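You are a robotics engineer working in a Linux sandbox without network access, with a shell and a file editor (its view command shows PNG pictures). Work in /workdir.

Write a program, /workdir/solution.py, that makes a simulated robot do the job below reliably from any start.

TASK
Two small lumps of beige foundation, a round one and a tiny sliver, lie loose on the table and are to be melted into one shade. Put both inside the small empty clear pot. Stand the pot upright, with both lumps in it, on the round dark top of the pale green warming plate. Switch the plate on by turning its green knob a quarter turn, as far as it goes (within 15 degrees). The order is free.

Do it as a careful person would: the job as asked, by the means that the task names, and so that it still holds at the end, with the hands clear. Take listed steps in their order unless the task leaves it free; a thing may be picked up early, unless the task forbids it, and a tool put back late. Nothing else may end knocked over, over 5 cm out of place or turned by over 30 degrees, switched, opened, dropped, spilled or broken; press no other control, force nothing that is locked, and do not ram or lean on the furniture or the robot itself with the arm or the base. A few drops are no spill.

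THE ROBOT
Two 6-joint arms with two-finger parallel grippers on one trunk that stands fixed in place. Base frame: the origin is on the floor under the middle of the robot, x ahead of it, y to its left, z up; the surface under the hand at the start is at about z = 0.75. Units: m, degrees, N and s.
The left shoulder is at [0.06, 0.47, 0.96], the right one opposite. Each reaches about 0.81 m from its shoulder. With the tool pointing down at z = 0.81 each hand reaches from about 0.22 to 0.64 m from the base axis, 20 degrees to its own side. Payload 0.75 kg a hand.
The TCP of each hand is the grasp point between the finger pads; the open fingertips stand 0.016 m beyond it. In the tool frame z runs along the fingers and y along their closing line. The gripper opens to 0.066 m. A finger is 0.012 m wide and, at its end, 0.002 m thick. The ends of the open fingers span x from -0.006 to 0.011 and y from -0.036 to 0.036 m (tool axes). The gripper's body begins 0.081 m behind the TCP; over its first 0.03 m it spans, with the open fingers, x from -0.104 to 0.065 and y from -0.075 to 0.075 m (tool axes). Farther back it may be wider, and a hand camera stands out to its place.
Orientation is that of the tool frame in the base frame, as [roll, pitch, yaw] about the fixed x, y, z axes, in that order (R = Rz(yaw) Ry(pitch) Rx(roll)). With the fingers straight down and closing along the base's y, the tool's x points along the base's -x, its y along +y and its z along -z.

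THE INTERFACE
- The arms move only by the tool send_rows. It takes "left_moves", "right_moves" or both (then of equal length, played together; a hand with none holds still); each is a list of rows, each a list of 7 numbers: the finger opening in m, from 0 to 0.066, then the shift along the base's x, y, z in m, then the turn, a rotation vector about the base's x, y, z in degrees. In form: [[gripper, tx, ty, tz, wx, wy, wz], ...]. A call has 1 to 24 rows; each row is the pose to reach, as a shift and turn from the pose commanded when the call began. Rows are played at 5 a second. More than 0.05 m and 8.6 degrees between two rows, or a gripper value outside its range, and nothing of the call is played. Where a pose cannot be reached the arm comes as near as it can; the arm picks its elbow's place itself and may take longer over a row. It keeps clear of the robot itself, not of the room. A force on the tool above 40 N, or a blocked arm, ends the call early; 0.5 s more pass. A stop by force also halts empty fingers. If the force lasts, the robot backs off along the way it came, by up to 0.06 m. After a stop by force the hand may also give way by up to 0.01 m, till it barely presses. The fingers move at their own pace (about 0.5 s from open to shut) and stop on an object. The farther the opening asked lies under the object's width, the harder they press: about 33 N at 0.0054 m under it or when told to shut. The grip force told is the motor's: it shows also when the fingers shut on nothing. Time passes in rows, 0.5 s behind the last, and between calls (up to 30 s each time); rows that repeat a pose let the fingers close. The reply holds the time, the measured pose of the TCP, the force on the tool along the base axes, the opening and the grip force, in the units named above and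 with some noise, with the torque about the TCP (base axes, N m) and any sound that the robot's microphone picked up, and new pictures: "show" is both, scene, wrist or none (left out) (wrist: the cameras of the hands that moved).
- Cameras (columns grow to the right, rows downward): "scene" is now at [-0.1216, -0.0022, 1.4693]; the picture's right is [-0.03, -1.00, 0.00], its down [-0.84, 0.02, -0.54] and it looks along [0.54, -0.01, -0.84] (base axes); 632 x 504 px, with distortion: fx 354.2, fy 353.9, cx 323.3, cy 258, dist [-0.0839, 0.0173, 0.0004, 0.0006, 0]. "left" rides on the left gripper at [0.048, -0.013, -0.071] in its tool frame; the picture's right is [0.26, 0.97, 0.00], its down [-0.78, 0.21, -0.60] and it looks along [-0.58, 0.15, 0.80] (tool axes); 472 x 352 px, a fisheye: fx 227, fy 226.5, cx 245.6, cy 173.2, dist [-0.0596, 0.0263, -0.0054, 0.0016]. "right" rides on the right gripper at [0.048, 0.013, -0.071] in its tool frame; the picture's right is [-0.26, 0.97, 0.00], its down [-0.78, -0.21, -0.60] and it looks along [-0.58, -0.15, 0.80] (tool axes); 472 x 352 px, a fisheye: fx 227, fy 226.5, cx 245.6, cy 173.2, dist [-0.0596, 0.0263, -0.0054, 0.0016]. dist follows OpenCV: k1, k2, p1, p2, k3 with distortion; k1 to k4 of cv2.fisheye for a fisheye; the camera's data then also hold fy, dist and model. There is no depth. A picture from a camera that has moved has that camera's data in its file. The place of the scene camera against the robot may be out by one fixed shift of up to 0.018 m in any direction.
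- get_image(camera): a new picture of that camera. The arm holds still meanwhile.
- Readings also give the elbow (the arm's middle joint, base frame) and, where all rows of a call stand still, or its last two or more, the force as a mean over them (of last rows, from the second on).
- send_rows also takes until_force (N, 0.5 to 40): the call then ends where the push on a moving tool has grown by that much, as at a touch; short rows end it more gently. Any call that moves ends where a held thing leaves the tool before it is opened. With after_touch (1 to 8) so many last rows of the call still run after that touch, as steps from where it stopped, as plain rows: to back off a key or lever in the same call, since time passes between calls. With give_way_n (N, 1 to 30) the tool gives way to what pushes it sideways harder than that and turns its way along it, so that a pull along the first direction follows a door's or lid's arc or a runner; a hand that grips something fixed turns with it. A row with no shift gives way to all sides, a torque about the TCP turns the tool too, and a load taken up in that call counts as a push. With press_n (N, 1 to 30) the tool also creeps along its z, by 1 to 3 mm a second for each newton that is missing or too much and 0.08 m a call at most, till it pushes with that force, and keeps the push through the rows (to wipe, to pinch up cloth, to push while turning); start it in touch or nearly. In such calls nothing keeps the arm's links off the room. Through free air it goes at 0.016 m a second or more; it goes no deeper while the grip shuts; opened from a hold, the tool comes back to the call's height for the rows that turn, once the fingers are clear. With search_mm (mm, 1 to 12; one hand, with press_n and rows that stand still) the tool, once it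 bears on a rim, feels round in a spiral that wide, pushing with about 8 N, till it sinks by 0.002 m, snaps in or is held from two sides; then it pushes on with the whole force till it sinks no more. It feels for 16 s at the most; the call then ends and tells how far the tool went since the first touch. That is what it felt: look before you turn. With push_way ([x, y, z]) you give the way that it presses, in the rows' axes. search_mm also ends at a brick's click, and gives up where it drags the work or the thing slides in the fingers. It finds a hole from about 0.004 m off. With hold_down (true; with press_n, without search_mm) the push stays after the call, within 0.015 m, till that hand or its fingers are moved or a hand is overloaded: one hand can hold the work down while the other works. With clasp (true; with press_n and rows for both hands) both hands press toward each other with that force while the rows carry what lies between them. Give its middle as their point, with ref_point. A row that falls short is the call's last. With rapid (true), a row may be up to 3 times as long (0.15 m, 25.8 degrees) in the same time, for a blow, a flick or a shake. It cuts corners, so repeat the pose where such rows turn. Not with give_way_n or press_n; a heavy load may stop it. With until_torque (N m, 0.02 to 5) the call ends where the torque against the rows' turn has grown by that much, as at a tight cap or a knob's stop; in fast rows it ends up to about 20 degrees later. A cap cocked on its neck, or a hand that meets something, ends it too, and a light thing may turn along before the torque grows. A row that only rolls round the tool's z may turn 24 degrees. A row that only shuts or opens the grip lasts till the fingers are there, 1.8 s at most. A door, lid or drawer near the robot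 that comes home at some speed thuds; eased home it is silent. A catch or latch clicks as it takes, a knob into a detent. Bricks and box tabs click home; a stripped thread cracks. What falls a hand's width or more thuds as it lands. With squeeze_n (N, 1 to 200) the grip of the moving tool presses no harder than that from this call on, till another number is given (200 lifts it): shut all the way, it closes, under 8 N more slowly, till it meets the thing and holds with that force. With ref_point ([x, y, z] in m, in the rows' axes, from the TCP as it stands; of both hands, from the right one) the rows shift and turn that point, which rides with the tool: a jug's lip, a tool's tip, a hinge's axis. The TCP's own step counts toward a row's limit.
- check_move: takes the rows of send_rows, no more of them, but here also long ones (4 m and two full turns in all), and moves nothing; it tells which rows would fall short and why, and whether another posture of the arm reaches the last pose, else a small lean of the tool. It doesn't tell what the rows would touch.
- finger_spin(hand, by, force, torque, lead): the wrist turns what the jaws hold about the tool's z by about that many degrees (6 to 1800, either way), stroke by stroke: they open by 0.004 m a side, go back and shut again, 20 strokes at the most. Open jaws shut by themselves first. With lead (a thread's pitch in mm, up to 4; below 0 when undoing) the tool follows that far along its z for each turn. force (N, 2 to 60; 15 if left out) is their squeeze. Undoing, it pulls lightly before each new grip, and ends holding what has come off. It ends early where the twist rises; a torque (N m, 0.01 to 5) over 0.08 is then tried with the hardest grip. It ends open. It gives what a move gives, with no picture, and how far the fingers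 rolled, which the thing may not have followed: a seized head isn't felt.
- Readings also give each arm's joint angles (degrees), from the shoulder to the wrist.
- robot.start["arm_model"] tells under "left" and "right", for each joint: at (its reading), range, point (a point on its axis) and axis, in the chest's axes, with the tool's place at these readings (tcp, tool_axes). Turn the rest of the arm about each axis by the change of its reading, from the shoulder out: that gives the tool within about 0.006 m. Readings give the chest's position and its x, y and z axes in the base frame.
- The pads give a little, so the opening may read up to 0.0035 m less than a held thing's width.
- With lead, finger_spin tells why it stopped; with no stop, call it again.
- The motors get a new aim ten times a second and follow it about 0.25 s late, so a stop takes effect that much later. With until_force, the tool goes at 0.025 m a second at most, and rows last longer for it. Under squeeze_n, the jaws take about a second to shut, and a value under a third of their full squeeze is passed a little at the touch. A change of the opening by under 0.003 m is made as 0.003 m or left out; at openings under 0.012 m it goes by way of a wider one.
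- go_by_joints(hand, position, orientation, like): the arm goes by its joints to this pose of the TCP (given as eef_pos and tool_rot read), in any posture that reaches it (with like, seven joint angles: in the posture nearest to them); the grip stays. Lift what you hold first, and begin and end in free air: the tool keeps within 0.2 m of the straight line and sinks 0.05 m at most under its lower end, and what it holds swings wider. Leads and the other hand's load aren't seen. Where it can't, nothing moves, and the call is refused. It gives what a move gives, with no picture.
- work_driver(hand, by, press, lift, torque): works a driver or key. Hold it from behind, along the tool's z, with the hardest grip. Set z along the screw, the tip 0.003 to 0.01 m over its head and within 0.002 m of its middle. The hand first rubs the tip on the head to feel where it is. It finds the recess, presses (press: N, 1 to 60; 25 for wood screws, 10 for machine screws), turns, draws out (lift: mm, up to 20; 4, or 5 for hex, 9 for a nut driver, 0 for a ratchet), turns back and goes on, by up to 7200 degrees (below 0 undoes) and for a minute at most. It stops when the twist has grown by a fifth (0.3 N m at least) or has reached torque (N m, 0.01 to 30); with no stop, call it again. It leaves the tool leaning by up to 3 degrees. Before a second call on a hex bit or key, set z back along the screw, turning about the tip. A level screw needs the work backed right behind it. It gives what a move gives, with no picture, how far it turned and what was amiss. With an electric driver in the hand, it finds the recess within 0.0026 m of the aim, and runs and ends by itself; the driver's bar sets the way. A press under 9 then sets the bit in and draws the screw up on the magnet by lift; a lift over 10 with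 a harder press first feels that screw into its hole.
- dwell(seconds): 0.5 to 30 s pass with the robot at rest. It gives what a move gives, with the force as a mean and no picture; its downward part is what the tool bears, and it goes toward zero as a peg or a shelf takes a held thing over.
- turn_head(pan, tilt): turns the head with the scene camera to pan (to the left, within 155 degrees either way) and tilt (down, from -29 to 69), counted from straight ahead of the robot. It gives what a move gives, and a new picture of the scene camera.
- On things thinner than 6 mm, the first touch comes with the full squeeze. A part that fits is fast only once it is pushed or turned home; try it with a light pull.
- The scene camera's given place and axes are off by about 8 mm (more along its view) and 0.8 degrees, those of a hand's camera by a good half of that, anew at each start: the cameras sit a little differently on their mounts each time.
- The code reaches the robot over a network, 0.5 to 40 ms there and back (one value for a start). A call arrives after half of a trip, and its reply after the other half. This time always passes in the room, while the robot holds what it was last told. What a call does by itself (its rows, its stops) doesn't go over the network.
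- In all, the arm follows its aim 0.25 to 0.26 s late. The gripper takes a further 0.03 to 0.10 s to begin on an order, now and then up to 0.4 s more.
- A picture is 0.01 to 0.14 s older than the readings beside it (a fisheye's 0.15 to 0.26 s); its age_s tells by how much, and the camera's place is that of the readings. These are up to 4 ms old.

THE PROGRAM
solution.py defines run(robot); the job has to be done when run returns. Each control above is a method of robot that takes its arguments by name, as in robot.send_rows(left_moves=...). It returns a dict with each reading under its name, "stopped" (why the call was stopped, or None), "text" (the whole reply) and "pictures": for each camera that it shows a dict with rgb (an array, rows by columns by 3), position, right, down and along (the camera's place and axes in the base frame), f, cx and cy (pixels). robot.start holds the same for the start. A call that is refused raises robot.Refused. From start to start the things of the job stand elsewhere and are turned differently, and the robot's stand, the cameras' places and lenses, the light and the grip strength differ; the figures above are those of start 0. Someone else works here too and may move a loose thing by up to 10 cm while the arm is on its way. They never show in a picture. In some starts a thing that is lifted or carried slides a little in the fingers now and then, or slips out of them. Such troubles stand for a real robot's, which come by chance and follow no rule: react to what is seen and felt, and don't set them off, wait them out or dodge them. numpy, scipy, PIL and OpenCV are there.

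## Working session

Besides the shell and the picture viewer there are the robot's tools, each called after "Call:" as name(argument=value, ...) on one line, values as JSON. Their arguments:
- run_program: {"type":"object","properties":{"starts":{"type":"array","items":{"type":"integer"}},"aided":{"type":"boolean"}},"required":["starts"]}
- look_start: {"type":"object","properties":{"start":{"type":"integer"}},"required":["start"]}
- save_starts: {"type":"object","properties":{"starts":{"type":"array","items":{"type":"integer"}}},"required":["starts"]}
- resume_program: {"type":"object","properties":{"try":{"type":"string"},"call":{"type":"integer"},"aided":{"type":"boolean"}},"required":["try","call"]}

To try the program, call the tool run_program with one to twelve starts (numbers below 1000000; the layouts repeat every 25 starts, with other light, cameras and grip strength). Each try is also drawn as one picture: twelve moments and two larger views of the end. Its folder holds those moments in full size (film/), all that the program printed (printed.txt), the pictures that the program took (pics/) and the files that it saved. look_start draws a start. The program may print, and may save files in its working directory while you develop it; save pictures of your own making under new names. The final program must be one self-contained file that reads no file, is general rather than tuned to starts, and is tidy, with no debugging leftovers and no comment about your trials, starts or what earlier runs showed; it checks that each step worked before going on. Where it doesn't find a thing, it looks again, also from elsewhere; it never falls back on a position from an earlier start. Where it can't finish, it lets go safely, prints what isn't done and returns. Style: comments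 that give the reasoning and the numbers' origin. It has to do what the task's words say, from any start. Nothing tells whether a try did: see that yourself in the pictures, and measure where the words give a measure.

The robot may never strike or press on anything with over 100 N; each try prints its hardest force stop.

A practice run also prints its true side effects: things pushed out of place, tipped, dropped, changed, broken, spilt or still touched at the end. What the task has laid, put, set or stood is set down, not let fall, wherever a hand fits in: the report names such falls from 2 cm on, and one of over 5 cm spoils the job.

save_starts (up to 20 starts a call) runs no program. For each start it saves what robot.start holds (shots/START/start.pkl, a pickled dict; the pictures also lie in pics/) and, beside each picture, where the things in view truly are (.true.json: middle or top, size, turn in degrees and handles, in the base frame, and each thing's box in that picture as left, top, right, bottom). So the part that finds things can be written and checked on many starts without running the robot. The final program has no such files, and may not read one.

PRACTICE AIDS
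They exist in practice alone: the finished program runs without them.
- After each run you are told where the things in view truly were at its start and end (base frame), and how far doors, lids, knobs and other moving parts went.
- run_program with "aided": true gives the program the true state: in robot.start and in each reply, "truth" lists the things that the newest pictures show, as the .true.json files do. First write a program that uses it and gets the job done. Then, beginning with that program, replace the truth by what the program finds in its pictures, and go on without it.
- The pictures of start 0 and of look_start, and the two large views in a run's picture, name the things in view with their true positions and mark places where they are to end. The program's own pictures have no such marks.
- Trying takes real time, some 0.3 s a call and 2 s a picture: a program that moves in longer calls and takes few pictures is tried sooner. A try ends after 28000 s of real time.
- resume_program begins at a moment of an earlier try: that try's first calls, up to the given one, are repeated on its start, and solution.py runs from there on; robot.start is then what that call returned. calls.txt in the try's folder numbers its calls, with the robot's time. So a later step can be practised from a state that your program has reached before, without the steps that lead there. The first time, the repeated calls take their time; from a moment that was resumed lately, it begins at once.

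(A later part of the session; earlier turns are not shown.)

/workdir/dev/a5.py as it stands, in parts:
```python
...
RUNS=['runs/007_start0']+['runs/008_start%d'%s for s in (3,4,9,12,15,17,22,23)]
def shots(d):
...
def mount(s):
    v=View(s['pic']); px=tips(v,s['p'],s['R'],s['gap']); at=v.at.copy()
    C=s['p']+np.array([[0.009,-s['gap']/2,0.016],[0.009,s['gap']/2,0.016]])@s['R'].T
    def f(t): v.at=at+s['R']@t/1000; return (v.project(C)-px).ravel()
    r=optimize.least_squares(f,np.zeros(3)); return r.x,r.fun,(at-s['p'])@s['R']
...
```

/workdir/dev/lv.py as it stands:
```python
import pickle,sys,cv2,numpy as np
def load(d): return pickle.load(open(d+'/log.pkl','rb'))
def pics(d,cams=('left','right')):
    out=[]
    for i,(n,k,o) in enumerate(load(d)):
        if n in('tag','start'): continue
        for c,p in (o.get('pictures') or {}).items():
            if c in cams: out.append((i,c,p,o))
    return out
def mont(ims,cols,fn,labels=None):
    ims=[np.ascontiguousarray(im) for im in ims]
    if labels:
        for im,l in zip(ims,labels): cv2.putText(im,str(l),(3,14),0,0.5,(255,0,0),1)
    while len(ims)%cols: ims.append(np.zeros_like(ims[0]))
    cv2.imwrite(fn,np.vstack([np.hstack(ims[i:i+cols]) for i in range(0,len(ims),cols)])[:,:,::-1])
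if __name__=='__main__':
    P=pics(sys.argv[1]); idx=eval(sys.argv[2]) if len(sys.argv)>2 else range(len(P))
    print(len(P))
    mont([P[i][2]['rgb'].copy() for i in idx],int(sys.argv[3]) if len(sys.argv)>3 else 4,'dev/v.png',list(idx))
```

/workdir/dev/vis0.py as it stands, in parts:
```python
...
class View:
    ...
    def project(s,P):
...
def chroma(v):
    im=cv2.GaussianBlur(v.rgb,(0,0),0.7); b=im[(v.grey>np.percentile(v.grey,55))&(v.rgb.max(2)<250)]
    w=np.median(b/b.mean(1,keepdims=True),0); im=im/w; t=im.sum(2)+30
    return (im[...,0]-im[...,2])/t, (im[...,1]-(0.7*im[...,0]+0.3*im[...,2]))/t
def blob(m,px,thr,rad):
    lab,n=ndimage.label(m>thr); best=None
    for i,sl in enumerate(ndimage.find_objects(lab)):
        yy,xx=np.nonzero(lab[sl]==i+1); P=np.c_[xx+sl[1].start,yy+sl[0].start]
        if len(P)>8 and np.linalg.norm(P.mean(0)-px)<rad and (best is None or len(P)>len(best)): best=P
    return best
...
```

View /workdir/start0/pics/000_scene.png

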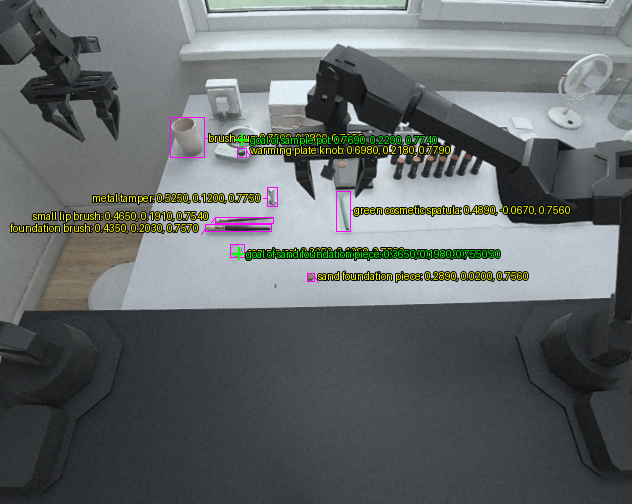

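View /workdir/dev/v.png

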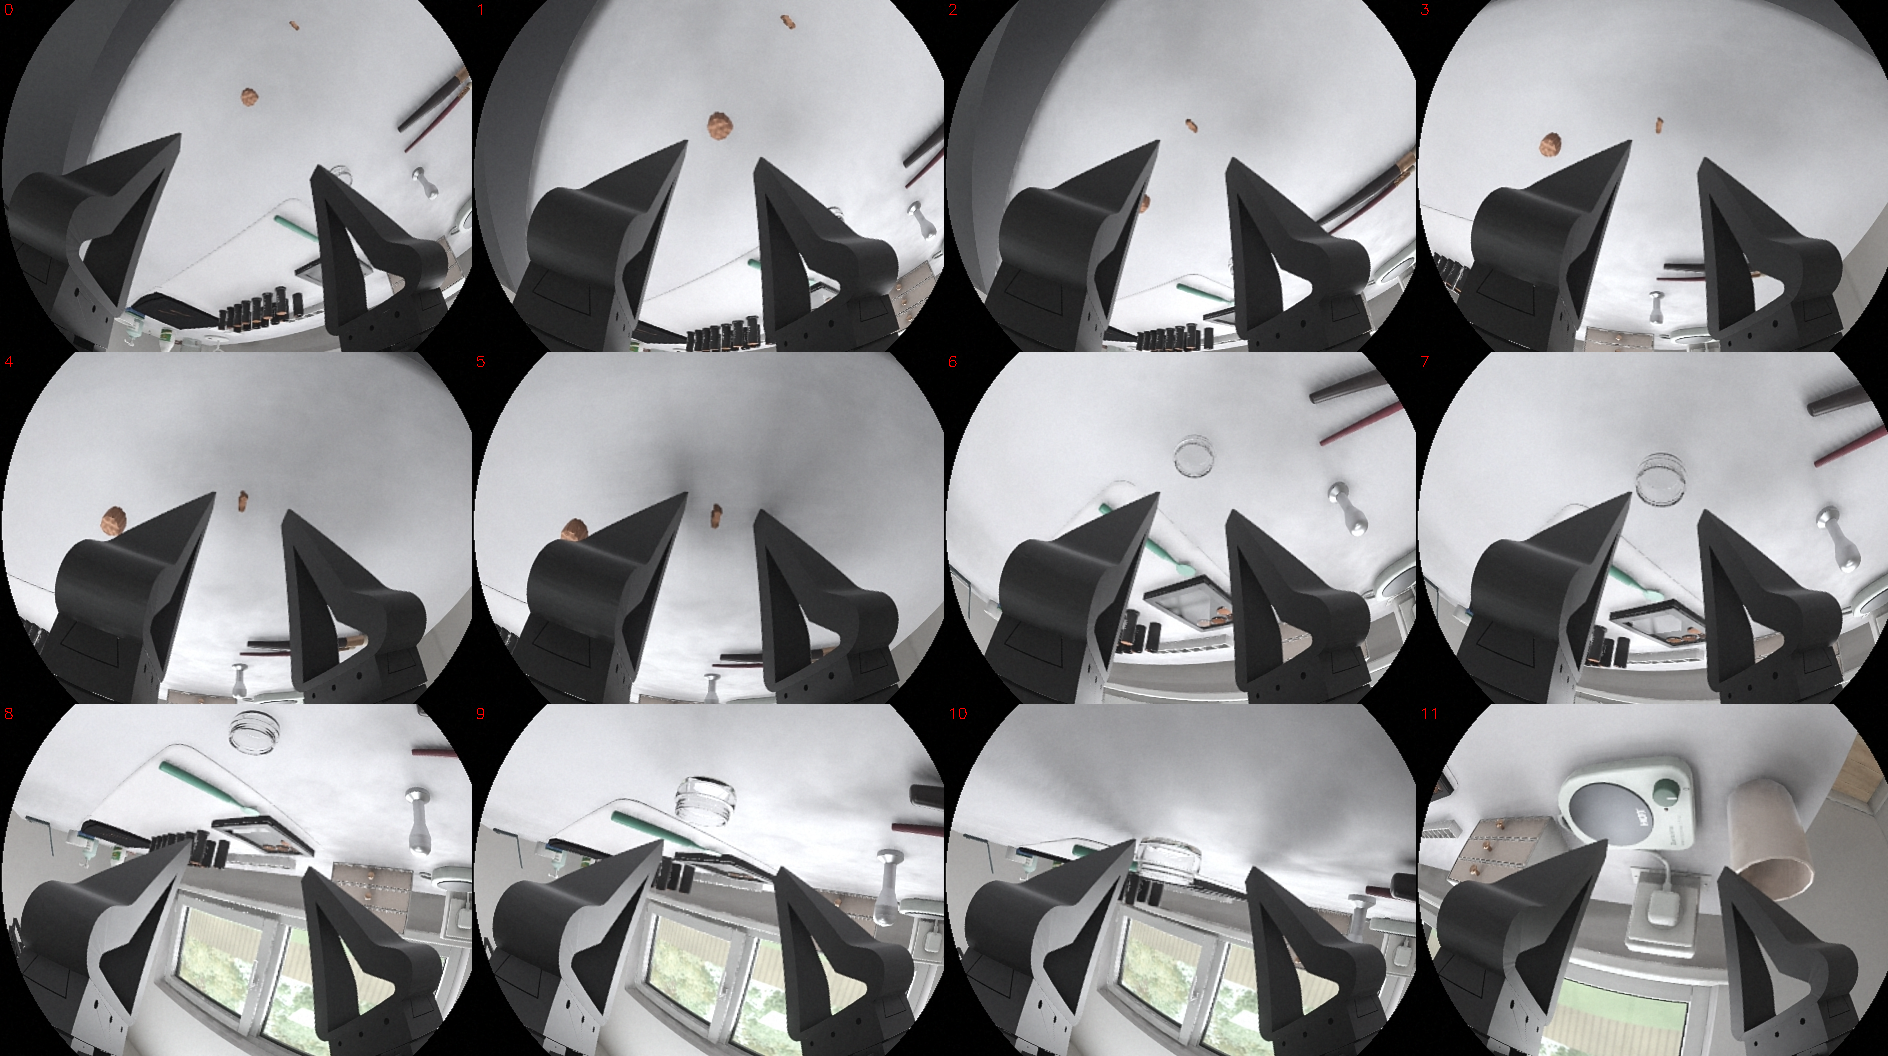

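```bash
cd /workdir && cat > dev/lay.py <<'E'
import json,numpy as np
def things(s):
    T={}
    for c in ['scene','left','right']:
        for t in json.load(open(f'/workdir/shots/{s}/pics/000_{c}.true.json'))['things']: T.setdefault(t['name']+(' top' if 'top' in t else ''),t)
    return T
def P(T,n):
    t=T.get(n); return None if t is None else np.array(t.get('centre',t.get('top')))
if __name__=='__main__':
  for s in range(25):
    T=things(s); k=P(T,'warming plate knob'); d=P(T,'warming plate top')
    if d is None: print(s,'no disc',k); continue
    S=np.array([.06,.47*np.sign(d[1])]) if s==4 else np.array([.06,.47])
    ref=k if k is not None else d
    u=(ref[:2]-S); r=np.linalg.norm(u); u/=r; M=np.array([u,[-u[1],u[0]]])
    f=lambda p: None if p is None else np.round(M@(p[:2]-ref[:2])*1000).astype(int).tolist()
    g=lambda p: None if p is None else np.round(p[:2]*1000).astype(int).tolist()
    print(s,'K' if k is not None else '-','r%.3f'%r,'disc',f(d),'cup',f(P(T,'brush cup')),'tamp',f(P(T,'metal tamper')),'| disc',g(d),'pot',g(P(T,'sample pot')),'rnd',g(P(T,'sand foundation piece')),'slv',g(P(T,'almond foundation piece')))
E
python3 dev/lay.py; python3 -c "
import sys; sys.path.insert(0,'dev')
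from lay import *
for n,t in things(9).items(): print(n,{k:v for k,v in t.items() if k not in ('name','box')})"
```

```text
0 K r0.686 disc [62, 36] cup [-11, 170] tamp [-125, -155] | disc [769, 229] pot [365, 198] rnd [289, 20] slv [269, 100]
1 K r0.626 disc [6, 72] cup None tamp None | disc [657, 249] pot [255, 152] rnd [289, 20] slv [269, 100]
2 K r0.706 disc [59, -40] cup None tamp [-135, -223] | disc [769, 179] pot [318, 127] rnd [288, -30] slv [269, 50]
3 K r0.747 disc [48, -53] cup None tamp [-163, -217] | disc [819, 229] pot [263, 76] rnd [339, 20] slv [319, 100]
4 K r0.591 disc [69, -21] cup None tamp [-108, 7] | disc [662, -199] pot [432, -62] rnd [254, -154] slv [297, -84]
5 K r0.702 disc [43, 57] cup None tamp [-137, -139] | disc [768, 229] pot [286, -13] rnd [289, 20] slv [269, 100]
6 K r0.683 disc [-2, 71] cup None tamp [-102, -41] | disc [670, 160] pot [362, -21] rnd [289, 20] slv [269, 100]
7 K r0.739 disc [56, -45] cup None tamp [-153, -211] | disc [819, 229] pot [417, 127] rnd [339, 20] slv [319, 100]
8 K r0.650 disc [5, 72] cup None tamp [-3, -80] | disc [659, 196] pot [277, -33] rnd [339, -30] slv [319, 50]
9 K r0.693 disc [54, -46] cup None tamp [-153, -216] | disc [769, 229] pot [431, 26] rnd [289, 20] slv None
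10 K r0.700 disc [66, -28] cup None tamp [-126, -215] | disc [769, 179] pot [451, -31] rnd [288, -30] slv [269, 50]
11 K r0.606 disc [67, 23] cup None tamp [-37, -123] | disc [681, 209] pot [305, 172] rnd [289, 20] slv [269, 100]
12 K r0.581 disc [55, 47] cup [75, 231] tamp [-9, -103] | disc [649, 225] pot [426, 19] rnd [289, 20] slv [269, 100]
13 K r0.531 disc [26, 67] cup None tamp [11, -115] | disc [604, 334] pot [383, 228] rnd [289, 70] slv [269, 150]
14 K r0.623 disc [57, 42] cup None tamp [-33, -83] | disc [706, 251] pot [285, 199] rnd [339, 70] slv None
15 K r0.684 disc [64, -32] cup None tamp None | disc [769, 229] pot [377, 152] rnd [289, 20] slv [269, 100]
16 K r0.651 disc [40, 59] cup None tamp [-82, -125] | disc [713, 237] pot [388, 52] rnd [289, 20] slv [269, 100]
17 K r0.651 disc [61, 37] cup None tamp [-36, -95] | disc [719, 198] pot [334, 78] rnd [339, 20] slv [319, 100]
18 K r0.717 disc [29, 66] cup None tamp [-150, -132] | disc [769, 229] pot [331, 134] rnd [289, 20] slv [269, 100]
19 K r0.652 disc [71, 6] cup None tamp [-146, -151] | disc [769, 329] pot [328, 59] rnd [289, 120] slv [269, 200]
20 K r0.534 disc [56, 45] cup None tamp [11, -99] | disc [622, 286] pot [409, 64] rnd [289, 70] slv [269, 150]
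21 K r0.690 disc [58, -43] cup [-1, 98] tamp [-148, -213] | disc [769, 228] pot [305, 211] rnd [289, 20] slv None
22 K r0.700 disc [66, -28] cup [-4, 107] tamp [-126, -215] | disc [769, 179] pot [323, 193] rnd [289, -30] slv None
23 K r0.714 disc [67, 23] cup None tamp [-137, -148] | disc [818, 279] pot [337, 122] rnd [339, 70] slv [319, 150]
24 K r0.676 disc [57, -44] cup [8, 100] tamp [-160, -200] | disc [769, 279] pot [444, 78] rnd [289, 70] slv [269, 150]
sample pot {'centre': [0.431, 0.026, 0.758], 'size': [0.031, 0.031, 0.017], 'yaw': 107.0, 'tilt': 0, 'foot_top_z': [0.75, 0.767]}
sand foundation piece {'centre': [0.289, 0.02, 0.756], 'corners': [[0.295, 0.025, 0.753], [0.287, 0.027, 0.756], [0.282, 0.018, 0.756], [0.291, 0.013, 0.756]], 'top_z': 0.762}
warming plate top {'top': [0.769, 0.229, 0.774], 'size': [0.06, 0.06], 'yaw': -173.0}
warming plate knob {'centre': [0.729, 0.288, 0.779], 'handles': [[0.729, 0.288, 0.779]], 'moves': 'turns', 'axis': [0.0, 0.0, -1.0], 'pivot': [0.729, 0.288, 0.772], 'now': 0.0, 'shut_open': [0.0, 90.0]}
foundation brush {'centre': [0.435, 0.203, 0.757], 'size': [0.166, 0.014, 0.014], 'yaw': 88.0, 'tilt': 0, 'foot_top_z': [0.749, 0.764]}
small lip brush {'centre': [0.466, 0.19, 0.754], 'size': [0.151, 0.007, 0.007], 'yaw': 93.0, 'tilt': 0, 'foot_top_z': [0.75, 0.757]}
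metal tamper {'centre': [0.525, 0.12, 0.775], 'size': [0.022, 0.022, 0.051], 'yaw': -90.0, 'tilt': 0, 'foot_top_z': [0.75, 0.801]}
green cosmetic spatula {'centre': [0.489, -0.067, 0.756], 'size': [0.132, 0.02, 0.009], 'yaw': 6.0, 'tilt': 0, 'foot_top_z': [0.752, 0.761]}
```

```bash
cd /workdir && cat > dev/v4.py <<'E'
import sys; sys.path.insert(0,'/workdir/dev')
from a5 import *
ims=[]
for d in RUNS:
    S=shots(d)
    for s in S[-3:]:
        v=View(s['pic']); w,g=chroma(v); c=s['T']['warming plate knob']; P=blob(g,v.project(c),0.025,50); px=P.mean(0)
        w=227*0.03/np.linalg.norm(c-v.at); M=np.array([[2*w/200,0,px[0]-w],[0,2*w/200,px[1]-w]])
        ims.append(cv2.warpAffine(s['pic']['rgb'],M,(200,200),flags=cv2.INTER_CUBIC|cv2.WARP_INVERSE_MAP)[::-1,::-1])
mont(ims,9,'dev/v.png')
E
python3 dev/v4.py; tail -n 30 runs/008_start3/printed.txt | cut -c1-400; ls runs/008_start3
```

```text
touch z 748.7 xy err [0. 0.] after [-0.1   0.13 -0.1 ] [0.2, -1.3, 3.0]
calls.txt
film
film.png
log.pkl
pics
printed.txt
solution.py
```

View /workdir/dev/v.png

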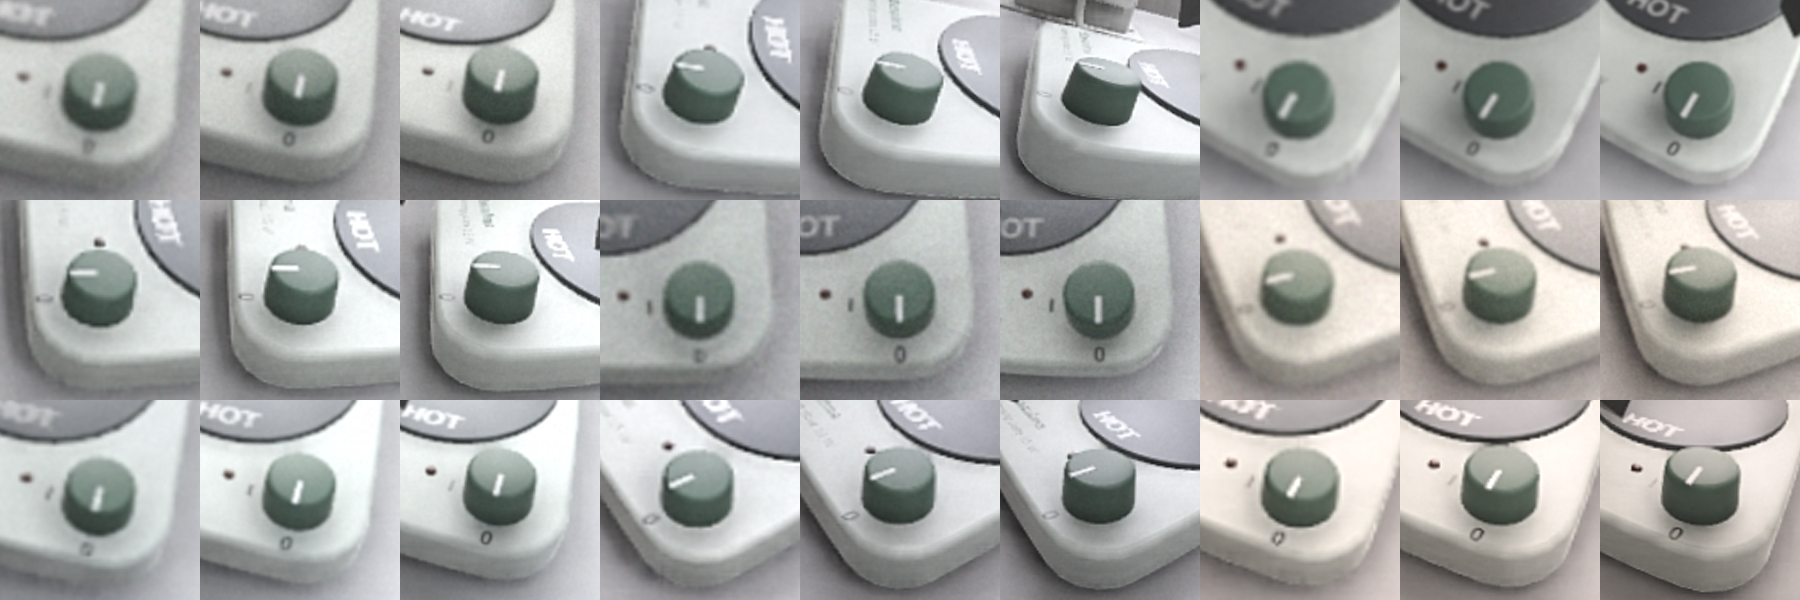

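```bash
mkdir -p /workdir/src && cd /workdir && cat > src/p1.py <<'E'
import cv2
import numpy as np
from scipy import ndimage, optimize
from scipy.spatial.transform import Rotation

DEG = np.pi / 180
UP = np.array([0.0, 0.0, 1.0])
TABLE = 0.75
OPEN = 0.066
TIP = np.array([0.004, 0.0, 0.016])
POT_R, POT_H = 0.0155, 0.017
DISC_R, DISC_Z = 0.046, TABLE + 0.024
KNOB_R, KNOB_H, KNOB_Z = 0.0105, 0.014, TABLE + 0.022
KNOB_TO_DISC = 0.072


class GiveUp(Exception):
    """A step cannot be finished; the message says why."""


def rot_y(a):
    c, s = np.cos(a), np.sin(a)
    return np.array([[c, 0, s], [0, 1, 0], [-s, 0, c]])


def rot_z(a):
    c, s = np.cos(a), np.sin(a)
    return np.array([[c, -s, 0], [s, c, 0], [0, 0, 1]])


def heading(v):
    return np.arctan2(v[1], v[0]) / DEG


def along(degrees):
    return np.array([np.cos(degrees * DEG), np.sin(degrees * DEG), 0.0])


def wrap(degrees, period=360):
    return (degrees + period / 2) % period - period / 2


def apart(a, b):
    return np.hypot(a[0] - b[0], a[1] - b[1])


def at_height(p, z):
    return np.array([p[0], p[1], z])


class View:
    """One picture, with the place and the lens of the camera that took it."""

    def __init__(self, picture):
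        self.rgb = np.asarray(picture["rgb"]).astype(np.float32)
        self.grey = self.rgb.mean(2)
        self.place = np.array(picture["position"], float)
        axes = np.array([picture["right"], picture["down"], picture["along"]], float).T
        self.axes = Rotation.from_matrix(axes).as_matrix()
        self.focal = np.array([picture["f"], picture.get("fy", picture["f"])])
        self.centre = np.array([picture["cx"], picture["cy"]])
        self.dist = np.array(picture.get("dist", np.zeros(5)), float)
        self.fisheye = picture.get("model") == "fisheye"

    def project(self, points):
        v, k = (np.asarray(points) - self.place) @ self.axes, self.dist
        if self.fisheye:
            r = np.hypot(v[..., 0], v[..., 1]) + 1e-12
            t = np.arctan2(r, v[..., 2])
            u = v[..., :2] * (t * np.polyval([*k[3::-1], 1], t * t) / r)[..., None]
        else:
            x, y = v[..., 0] / v[..., 2], v[..., 1] / v[..., 2]
            r2 = x * x + y * y
            g = np.polyval([k[4], k[1], k[0], 1], r2)
            u = np.stack([x * g + 2 * k[2] * x * y + k[3] * (r2 + 2 * x * x),
                          y * g + 2 * k[3] * x * y + k[2] * (r2 + 2 * y * y)], -1)
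        return u * self.focal + self.centre

    def rays(self, pixels):
        pixels = np.asarray(pixels, float)
        undistort = cv2.fisheye.undistortPoints if self.fisheye else cv2.undistortPoints
        u = ((pixels - self.centre) / self.focal).reshape(-1, 1, 2)
        v = np.c_[undistort(u, np.eye(3), self.dist).reshape(-1, 2), np.ones(len(u))]
        v /= np.linalg.norm(v, axis=1, keepdims=True)
        return (v @ self.axes.T).reshape(pixels.shape[:-1] + (3,))

    def on_level(self, pixels, z):
        d = self.rays(pixels)
        return self.place + d * ((z - self.place[2]) / np.minimum(d[..., 2], -0.02))[..., None]

    def pixels_per_mm(self, point):
        return self.focal[0] / np.linalg.norm(point - self.place) / 1000


def sample(image, pixels):
    return ndimage.map_coordinates(image, [pixels[..., 1], pixels[..., 0]], order=1, mode="nearest")


class Arm:
    def __init__(self, robot, side):
        self.robot, self.side, self.reply = robot, side, robot.start
        model = robot.start["arm_model"][side]
        points = np.vstack([np.array(model["point"])[[1, 3, 5]], model["tcp"]])
        self.shoulder = points[0] + robot.start["chest position"]
        self.upper, self.fore, self.hand = np.linalg.norm(np.diff(points, axis=0), axis=1)
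        self.offsets = np.zeros(6)      # true joint angles less the read ones
        self.lift = 0.0                 # true height less the computed one
        self.camera_shift = np.zeros(3)  # true less given place of the camera, tool axes
        self.gap = OPEN
        self.command = self.aim = None

    # Kinematics.

    def forward(self, q):
        upper = rot_z(q[0]) @ rot_y(q[1])
        fore = upper @ rot_y(q[2])
        tool = fore @ rot_z(q[3]) @ rot_y(q[4]) @ rot_z(q[5])
        links = self.upper * upper[:, 2] + self.fore * fore[:, 2] + self.hand * tool[:, 2]
        return self.shoulder + links, tool

    def inverse(self, tcp, tool):
        wrist = tcp - self.hand * tool[:, 2] - self.shoulder
        cos = (wrist @ wrist - self.upper ** 2 - self.fore ** 2) / (2 * self.upper * self.fore)
        elbow = np.arccos(np.clip(cos, -1, 1))
        waist = np.arctan2(wrist[1], wrist[0])
        lean = (np.arctan2(np.hypot(*wrist[:2]), wrist[2])
                - np.arctan2(self.fore * np.sin(elbow), self.upper + self.fore * np.cos(elbow)))
        rest = (rot_z(waist) @ rot_y(lean + elbow)).T @ tool
        twist = wrap(np.arctan2(rest[1, 2], rest[0, 2]), np.pi)
        rest = rot_z(-twist) @ rest
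        return np.array([waist, lean, elbow, twist,
                         np.arctan2(rest[0, 2], rest[2, 2]), np.arctan2(rest[1, 0], rest[1, 1])])

    def bearing(self, point):
        return heading(point[:2] - self.shoulder[:2])

    def axes(self, aim):
        return (rot_z((self.bearing(aim) + aim[3]) * DEG) @ rot_y((aim[4] - 90) * DEG)
                @ np.diag([-1.0, 1.0, -1.0]))

    def joints(self, aim):
        tool = self.axes(aim)
        return self.inverse(aim[:3] - tool @ TIP - self.lift * UP, tool) - self.offsets

    def steepest(self, point, turn=0, elbow=48):
        dips = np.arange(90, 24, -1.0)
        bends = np.array([self.joints(np.r_[point, turn, d])[2] / DEG for d in dips])
        return float(np.interp(elbow, np.maximum.accumulate(bends), dips))

    # Readings.

    def read(self, name):
        return np.array(self.reply[f"{self.side}_{name}"])

    def read_pose(self):
        return self.read("eef_pos"), Rotation.from_euler("xyz", self.read("tool_rot") * DEG).as_matrix()

    def read_joints(self):
        s = -1 if self.side == "left" else 1
        q = self.read("joint angles")[[0, 1, 3, 4, 5, 6]] * [s, 1, 1, s, 1, s] + [0, 11.23, -11.23, 0, 0, 0]
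        if q[2] > 45:
            q[:3] = self.inverse(*self.read_pose())[:3] / DEG
        return q * DEG

    def corrected(self, q, tcp, tool):
        (p0, r0), (p1, r1) = self.forward(q), self.forward(q + self.offsets)
        return tcp + p1 - p0 + self.lift * UP, r1 @ r0.T @ tool

    def pose(self):
        tcp, tool = self.corrected(self.read_joints(), *self.read_pose())
        return tcp + tool @ TIP, tool

    def tip(self):
        return self.pose()[0]

    def look(self):
        view = View(self.robot.get_image(camera=self.side)["pictures"][self.side])
        view.readings = (self.read_joints(), *self.read_pose())
        _, tcp, tool = view.readings
        view.mount = (view.place - tcp) @ tool, tool.T @ view.axes
        return self.locate(view)

    def locate(self, view):
        view.tcp, view.tool = self.corrected(*view.readings)
        view.place = view.tcp + view.tool @ (view.mount[0] + self.camera_shift)
        view.axes = view.tool @ view.mount[1]
        return view

    # Motion.

    def anchor(self, aim):
        self.aim = np.array(aim, float)
        self.command = self.joints(self.aim)
        tcp, tool = self.forward(self.command)
        self.reply = self.robot.go_by_joints(
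            hand=self.side, position=tcp.tolist(),
            orientation=Rotation.from_matrix(tool).as_euler("xyz", degrees=True).tolist())

    def lag(self, q, way):
        tcp, tool = self.forward(q)
        rising = 0.25 + 4.7 * apart(tcp - 0.15 * tool[:, 2], self.shoulder)
        plus = np.array([-0.15, 0.075 * rising, -0.22, -0.1, -0.2, -0.1])
        minus = np.array([0.15, rising, 0.5 + 0.7 * np.sin(q[1] + q[2]), 0.1, 0.45, 0.1])
        rest = plus + (minus - plus) * [0.5, 0.36, 0.46, 0.5, 0.5, 0.5]
        return (rest + (np.where(way > 0, plus, minus) - rest) * np.abs(way)) * DEG

    def send(self, commands, **options):
        steps, q = [], self.command
        for c in commands:
            (p0, r0), (p1, r1) = self.forward(q), self.forward(c)
            n = 1 + int(max(np.linalg.norm(p1 - p0) / 0.045,
                            Rotation.from_matrix(r1 @ r0.T).magnitude() / (8 * DEG)))
            steps += list(np.linspace(q, c, n + 1)[1:])
            q = c
        for first in range(0, len(steps), 24):
            part = steps[first:first + 24]
            p0, r0 = self.forward(self.command)
            rows = [np.r_[self.gap, p - p0, Rotation.from_matrix(r @ r0.T).as_rotvec() / DEG].tolist()
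                    for p, r in map(self.forward, part)]
            self.reply = self.robot.send_rows(**{f"{self.side}_moves": rows}, **options)
            if self.reply["stopped"] or "out of reach" in self.reply["text"]:
                dbg('!!', self.reply['stopped'], [l for l in self.reply['text'].split('\n') if 'reach' in l])
                self.command = self.read_joints()
                return False
            self.command = part[-1]
        return True

    def follow(self, path, relax=True, **options):
        way, last, commands = np.zeros(6), self.read_joints(), []
        for q in path:
            moves = np.abs(q - last) > 0.04 * DEG
            way, last = np.where(moves, np.sign(q - last), way), np.where(moves, q, last)
            commands.append(q - self.lag(q, way))
        if relax:
            commands += [commands[-1]] * 2 + [path[-1] - self.lag(path[-1], np.zeros(6))]
        return self.send(commands, **options)

    def move(self, point, turn=None, dip=None, step=0.03, fine=0):
        aim = np.r_[point, self.aim[3] if turn is None else turn, self.aim[4] if dip is None else dip]
        way = aim - self.aim
        n = 1 + int(max(np.linalg.norm(way[:3]) / step, np.abs(way[3:]).max() / 6))
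        shares = [*np.arange(1, n) / n, 1 - 0.4 / n, 1 - 0.1 / n, 1]
        done = self.follow([self.joints(self.aim + way * s) for s in shares])
        self.aim = aim
        for _ in range(fine):
            if done and np.linalg.norm(self.tip() - point) > 0.0008:
                done = self.follow([self.joints(aim)])
        return done

    def grip(self, gap, squeeze=200):
        self.gap = gap
        self.send([self.command] * 3, squeeze_n=squeeze)
        return float(self.read("finger_gap"))

    def touch_down(self, depth=0.03):
        least = np.inf
        for _ in range(int(depth / 0.0015)):
            self.aim[2] -= 0.0015
            self.follow([self.joints(self.aim)], relax=False)
            behind = self.tip()[2] - self.aim[2]
            least = min(least, behind)
            if behind - least > 0.0022:
                break
        self.aim[2] = self.tip()[2]
        q = self.read_joints()
        self.send([q - self.lag(q, np.zeros(6))])
        return self.aim[2]

    def fold(self):
        q = self.read_joints()
        if q[2] < 46 * DEG:
            bend = 50 * DEG - q[2]
            raised = q - [0, 0.7 * bend, 0, 0, 0, 0]
            self.follow(np.linspace(q, raised, 6)[1:])
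            self.follow(np.linspace(raised, raised + [0, 0, bend, 0, 0, 0], 6)[1:])
            self.adopt()

    def adopt(self):
        tip, tool = self.pose()
        facing = heading(tool[:, 1]) - 90
        dip = np.arctan2(-tool[2, 2], tool[:, 2] @ along(facing)) / DEG
        self.aim = np.r_[tip, wrap(facing - self.bearing(tip)), dip]
E
cat > src/dbg.py <<'E'


import pickle, traceback
np.set_printoptions(precision=2, suppress=True, linewidth=170)
REC = []
def dbg(*a):
    print('[%d]' % (REC[0].n if REC else 0), *a)
def mm(x): return np.round(np.array(x, float) * 1000, 1)
class Rec:
    def __init__(s, robot):
        s.r = robot; s.log = [('start', {}, robot.start)]; s.Refused = robot.Refused; s.start = robot.start; s.n = 0; s.T = {}; s.note(robot.start)
    def note(s, o):
        for t in o.get('truth') or []:
            s.T[t['name'] + (' top' if 'top' in t else '')] = t
    def true(s, n):
        t = [t for k, t in s.T.items() if n in k]
        return np.array(t[0].get('centre', t[0].get('top'))) if t else np.full(3, np.nan)
    def __getattr__(s, n):
        f = getattr(s.r, n)
        def g(**k):
            o = f(**k); s.log.append((n, k, o)); s.n += 1; s.note(o)
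            return o
        return g
    def tag(s, t): s.log.append(('tag', {}, t))
_look = Arm.look
def _look2(s):
    v = _look(s); s.robot.tag(('view', v.place.copy(), v.axes.copy(), v.tcp.copy(), v.tool.copy(), float(s.read('finger_gap')))); return v
Arm.look = _look2
_run = run
def run(robot):
    rb = Rec(robot); REC[:] = [rb]
    try: _run(rb)
    finally: pickle.dump(rb.log, open('log.pkl', 'wb'))
E
cat > src/p2.py <<'E'


def blur(image, sigma):
    return cv2.GaussianBlur(image, (0, 0), sigma)


def circle(radius, z, count, facing=0.0, span=360.0):
    angles = (facing + span * ((np.arange(count) + 0.5) / count - 0.5)) * DEG
    return np.c_[radius * np.cos(angles), radius * np.sin(angles), np.full(count, z)]


def largest(mask):
    labels, _ = ndimage.label(mask)
    return labels == 1 + np.argmax(np.bincount(labels.ravel(), minlength=2)[1:])


def colours(view):
    bright = view.rgb[(view.grey > np.percentile(view.grey, 55)) & (view.rgb.max(2) < 250)]
    rgb = blur(view.rgb, 0.7) / np.median(bright / bright.mean(1, keepdims=True), 0)
    red, green, blue = np.moveaxis(rgb / (rgb.sum(2, keepdims=True) + 30), 2, 0)
    return red - blue, green - 0.7 * red - 0.3 * blue


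def finger_corner(view, corner):
    guess = view.project(view.tcp + view.tool @ corner)
    behind = corner + [0, np.sign(corner[1]) * 0.002, -0.01]
    outward = guess - view.project(view.tcp + view.tool @ behind)
    pixels = guess + np.mgrid[-30:30:0.25, -30:30:0.25].transpose(1, 2, 0)
    grey = sample(view.grey, pixels)
    finger = pixels[largest(grey < np.percentile(grey, [2, 75]).mean())]
    reach = finger @ outward / np.linalg.norm(outward)
    return finger[reach > reach.max() - 0.5].mean(0)


def find_lumps(view):
    warm = colours(view)[0]
    labels, _ = ndimage.label(warm > 0.07)
    lumps = []
    for n, (rows, cols) in enumerate(ndimage.find_objects(labels), 1):
        own = labels[rows, cols] == n
        if own.sum() < 4 or max(own.shape) > 60:
            continue
        pixels = np.mgrid[cols.start - 8:cols.stop + 8:1 / 3, rows.start - 8:rows.stop + 8:1 / 3].transpose(1, 2, 0)
        inside = sample(warm, pixels) > 0.5 * np.percentile(warm[rows, cols][own], 60)
        inside = ndimage.binary_fill_holes(largest(inside))
        distance = ndimage.distance_transform_edt(~inside) / 3
        around = sample(view.grey, pixels[(distance > 3) & (distance < 6)])
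        if np.percentile(around, 3) < 0.6 * np.percentile(around, 70) or np.median(around) < 70:
            continue
        middle = pixels[inside].mean(0)
        rays = view.rays(pixels[inside])
        place = view.on_level(middle, TABLE + 0.005)
        size = 4 * np.sqrt(np.linalg.eigvalsh(np.cov(rays.T))[1:]) * np.linalg.norm(place - view.place)
        kind = "round" if size[0] > 0.0105 else "sliver"
        if size[1] < 0.024:
            lumps.append(dict(kind=kind, pixel=middle, size=size, pixels=pixels[inside],
                              place=view.on_level(middle, TABLE + (0.006 if kind == "round" else 0.003))))
    return lumps


def best_fit(view, score, guess, radius, step):
    """Move guess across the line of sight, then freely, to where score is best."""
    frame = np.linalg.svd((guess - view.place)[None])[2]
    grid = guess + np.mgrid[-radius:radius:step, -radius:radius:step].reshape(2, -1).T @ frame[1:]
    guess = grid[np.argmax(score(grid[:, None]))]
    fit = optimize.minimize(lambda x: -score(guess + x @ frame), np.zeros(3), method="Nelder-Mead",
                            options=dict(initial_simplex=np.eye(4, 3, -1) * [4 * step, step, step], xatol=5e-5))
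    return guess + fit.x @ frame, -fit.fun


def fit_cylinder(view, guess, radius, height, search):
    """Foot of a dark upright cylinder near guess, from its outline."""
    light = np.log(blur(view.grey, 1.0) + 20)
    slope = np.array(np.gradient(light)[::-1])
    slope /= np.linalg.norm(slope, axis=0) + 0.06
    for _ in range(2):
        near = heading(view.place - guess)
        side = np.linspace(0, height, 2 + int(6 * height / radius))[1:-1, None] * UP
        model = np.vstack([circle(radius, 0, 24, near, 180), radius * along(near + 90) + side,
                           circle(radius, height, 24, near + 180, 180), radius * along(near - 90) + side[::-1]])
        outline = view.project(guess + model)
        normal = (np.roll(outline, 1, 0) - np.roll(outline, -1, 0)) @ [[0, -1], [1, 0]]
        normal /= np.linalg.norm(normal, axis=1, keepdims=True)

        def score(foot):
            pixels = view.project(foot + model)
            return (sample(slope[0], pixels) @ normal[:, 0] + sample(slope[1], pixels) @ normal[:, 1]) / len(model)

        step = 0.0015 / view.pixels_per_mm(guess)
        guess, quality = best_fit(view, score, guess, search, step)
        search = 2 * step
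    return guess, quality
E
cat > dev/v5.py <<'E'
import sys; sys.path.insert(0,'/workdir/dev')
import a5; from a5 import RUNS,shots,mount,mont
exec(open('src/p1.py').read()+open('src/p2.py').read())
ims=[]
for d in RUNS:
    S=shots(d); t=mount(S[0])[0]/1000; out=[]
    for s in S[-3:]:
        v=View(s['pic']); v.place=v.place+s['R']@t; c0=s['T']['warming plate knob']-[0,0,.007]
        c,q=fit_cylinder(v,c0,KNOB_R,KNOB_H,0.025); d0=s['T']['warming plate top']-[0,0,.002]
        e,q2=fit_cylinder(v,d0+c-c0,DISC_R,0.002,0.02)
        rg=lambda a,b: 100*(np.linalg.norm(a-v.place)/np.linalg.norm(b-v.place)-1)
        out.append('%.2f %.2f rng %.1f %.1f sep %.1f |'%(q,q2,rg(c,c0),rg(e,d0),np.linalg.norm(e-c)*1000))
        px=v.project((c+e)/2); w=227*0.07/np.linalg.norm((c+e)/2-v.place); M=np.array([[2*w/200,0,px[0]-w],[0,2*w/200,px[1]-w]])
        im=cv2.warpAffine(s['pic']['rgb'],M,(200,200),flags=cv2.INTER_CUBIC|cv2.WARP_INVERSE_MAP)
        for p in v.project(np.vstack([c+circle(KNOB_R,0,24),c+circle(KNOB_R,KNOB_H,24),e+circle(DISC_R,0,60)])): cv2.circle(im,tuple(np.round((p-M[:,2])/M[0,0]).astype(int)),0,(255,0,0),1)
        ims.append(im[::-1,::-1])
    print(d[-7:],*out)
mont(ims,9,'dev/v.png')
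E
python3 dev/v5.py
```

```text
_start0 0.69 0.64 rng 3.8 1.2 sep 71.0 | 0.68 0.57 rng 5.1 1.6 sep 71.5 | 0.60 0.56 rng 5.1 1.0 sep 71.3 |
_start3 0.70 0.54 rng 1.9 3.6 sep 73.7 | 0.65 0.38 rng 4.3 2.1 sep 68.1 | 0.58 0.26 rng 4.0 4.2 sep 74.3 |
_start4 0.70 0.78 rng 3.1 3.5 sep 74.4 | 0.66 0.75 rng 2.3 3.7 sep 75.3 | 0.67 0.61 rng 2.7 3.1 sep 74.2 |
_start9 0.70 0.65 rng 3.0 1.4 sep 70.9 | 0.71 0.61 rng 2.0 1.5 sep 71.6 | 0.70 0.56 rng 2.1 1.4 sep 71.3 |
start12 0.71 0.53 rng 3.1 0.7 sep 71.2 | 0.70 0.46 rng 1.3 -0.8 sep 71.2 | 0.68 0.49 rng 0.9 -0.1 sep 72.3 |
start15 0.67 0.54 rng 4.0 3.4 sep 72.9 | 0.66 0.50 rng 4.1 3.7 sep 73.4 | 0.66 0.46 rng 3.9 3.5 sep 73.3 |
start17 0.71 0.51 rng 4.5 1.7 sep 70.5 | 0.69 0.54 rng 4.2 2.2 sep 72.2 | 0.67 0.53 rng 4.2 1.9 sep 71.8 |
start22 0.71 0.53 rng 2.8 1.0 sep 71.2 | 0.63 0.43 rng 1.7 1.3 sep 72.4 | 0.51 0.38 rng 2.1 4.8 sep 76.8 |
start23 0.71 0.61 rng 0.7 -1.0 sep 69.6 | 0.56 0.53 rng 0.3 -1.6 sep 69.4 | 0.57 0.43 rng -3.3 -2.4 sep 70.6 |
```

View /workdir/dev/v.png

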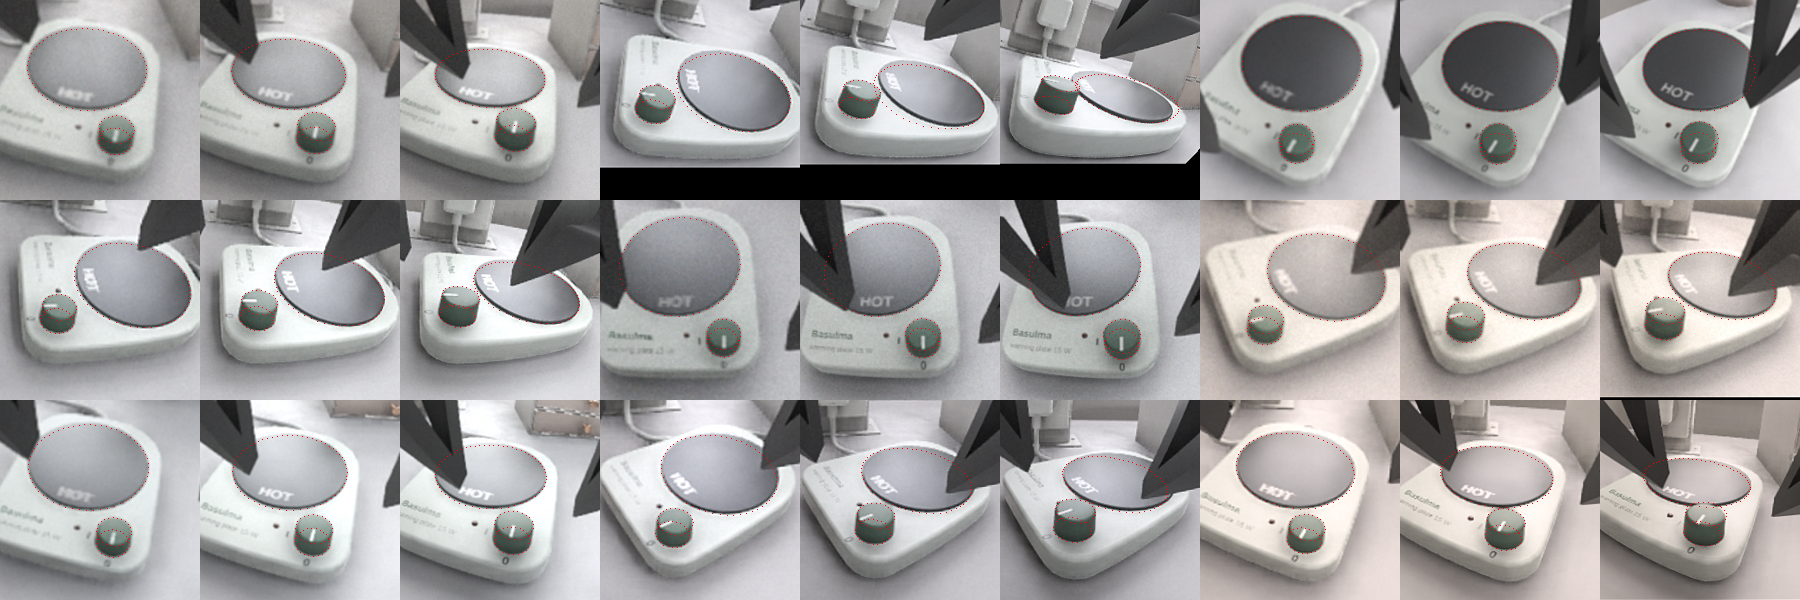

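```bash
cd /workdir && sed -i 's/DISC_R, DISC_Z = 0.046/DISC_R, DISC_Z = 0.045/; s/KNOB_Z = 0.0105/KNOB_Z = 0.0102/' src/p1.py && cat > src/t1.py <<'E'


def calibrate_camera(arm):
    view, gap = arm.look(), float(arm.read("finger_gap"))
    corners = np.array([[0.009, side * gap / 2, TIP[2]] for side in (-1, 1)])
    seen = [finger_corner(view, corner) for corner in corners]

    def miss(shift):
        arm.camera_shift = shift / 1000
        return (arm.locate(view).project(view.tcp + corners @ view.tool.T) - seen).ravel()

    fit = optimize.least_squares(miss, np.zeros(3))
    arm.camera_shift = fit.x / 1000
    dbg('cam', fit.x, fit.fun)


def nearest(lumps, kind, place):
    c = [l for l in lumps if l['kind'] == kind and apart(l['place'], place) < 0.12]
    return min(c, key=lambda l: apart(l['place'], place), default=None)


def calibrate_arm(arm, place):
    sights = []
    for turn, dip, distance in ((0, 90, 0.12), (-70, 90, 0.06), (-60, 62, 0.09), (0, 62, 0.09), (60, 62, 0.09), (70, 90, 0.06), (20, 90, 0.025)):
        dip = min(dip, arm.steepest(place + distance * UP, turn))
        arm.move(place - distance * arm.axes(np.r_[place, turn, dip])[:, 2], turn, dip)
        view = arm.look()
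        lump = nearest(find_lumps(view), 'round', place)
        if lump:
            sights.append((view, lump['pixel'])); place = lump['place']
        dbg('cal', turn, dip, lump and (mm(lump['place']), mm(lump['size'])))

    def miss(x):
        arm.offsets = np.r_[0, x[:5]] * DEG
        arm.lift = x[5] / 1000
        mark = place + np.r_[x[6:], 0] / 1000
        errors = [(arm.locate(v).project(mark) - pixel) / v.pixels_per_mm(mark) for v, pixel in sights]
        return np.r_[np.ravel(errors) / 0.6, (x[:6] - [-0.7, 0, 0, 0, 0, 0]) / [0.8, 0.6, 2.5, 1.5, 1.5, 3]]

    fit = optimize.least_squares(miss, np.zeros(8), loss='soft_l1', f_scale=2)
    miss(fit.x)
    dbg('offsets', fit.x, fit.fun[:-6] * 0.6)
    return place + np.r_[fit.x[6:], 0] / 1000


def run(rb):
    arms = [Arm(rb, s) for s in ('left', 'right')]
    for a in arms:
        a.anchor([0.28, a.shoulder[1], 1.04, 0, 90])
    rb.turn_head(pan=0, tilt=50)
    k = rb.true('knob'); A = min(arms, key=lambda a: apart(a.shoulder, k))
    s = rb.true('sand')
    A.move(at_height(s, 0.87), 0, A.steepest(at_height(s, 0.87)), step=0.04)
    calibrate_camera(A); A.grip(0.04)
    s = calibrate_arm(A, s)
    dbg('round err', mm(s - rb.true('sand')))
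    A.move(at_height(s, 0.762), fine=1)
    z = A.touch_down(); dbg('touch', mm(z)); A.lift += TABLE - z; A.aim[2] = TABLE
    A.look()
    A.move(at_height(s, 0.87))
    foot = at_height(k, KNOB_Z)
    def grip_aim(turn, up=0.0, dip=None, back=0.0):
        u = along(A.bearing(foot) + turn); d = 60
        for _ in range(3):
            p = foot + u * (0.008 * np.cos(d * DEG) - back) + UP * (0.0035 + 0.005 * np.cos(d * DEG) + up)
            d = dip or max(A.steepest(p, turn, elbow=32), 35)
        return p, turn, d
    for up, back in ((0.08, 0.03), (0.03, 0.01)):
        A.move(*grip_aim(15, up, None, back), step=0.015)
        v = A.look(); f, q = fit_cylinder(v, foot, KNOB_R, KNOB_H, 0.025)
        e, q2 = fit_cylinder(v, rb.true('plate top') - 0.002 * UP + f - at_height(k, KNOB_Z), DISC_R, 0.002, 0.015)
        dbg('knob', mm(f - at_height(k, KNOB_Z)), q, 'disc', mm(e + 0.002 * UP - rb.true('plate top')), q2, 'aim', A.aim[3:])
        foot = v.on_level(v.project(f), KNOB_Z)
    def state(t):
        v = A.look(); dbg(t, 'now', rb.T['warming plate knob']['now'], 'moved', mm(rb.true('knob') - k), 'yaw', rb.T['warming plate top']['yaw'], 'gap', mm(A.read('finger_gap')), 'F', A.read('contact_force'), 'M', A.read('moment'), 'err', mm(A.tip() - A.aim[:3]), 'dip %.0f e %.0f' % (A.aim[4], A.read_joints()[2] / DEG))
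        return v
    for stroke in range(4):
        A.move(*grip_aim(30, 0.018), fine=1)
        v = A.look(); f, q = fit_cylinder(v, foot, KNOB_R, KNOB_H, 0.01); dbg('knob', mm(f - at_height(rb.true('knob'), KNOB_Z)), q)
        foot = (f + v.on_level(v.project(f), KNOB_Z)) / 2
        A.move(*grip_aim(30), step=0.006, fine=1)
        A.grip(0.0, 15); state('shut')
        for t in (15, 0):
            A.move(*grip_aim(t)); state('turn %d' % t)
        if stroke == 3:
            foot = foot + 0.015 * along(A.bearing(foot) - 90)
            A.move(*grip_aim(0), step=0.004); state('pull')
        A.grip(0.04); state('open')
    A.move(*grip_aim(0, 0.05)); A.fold()
E
cat src/p1.py src/p2.py src/t1.py src/dbg.py > solution.py
```

```text
(no output)
```

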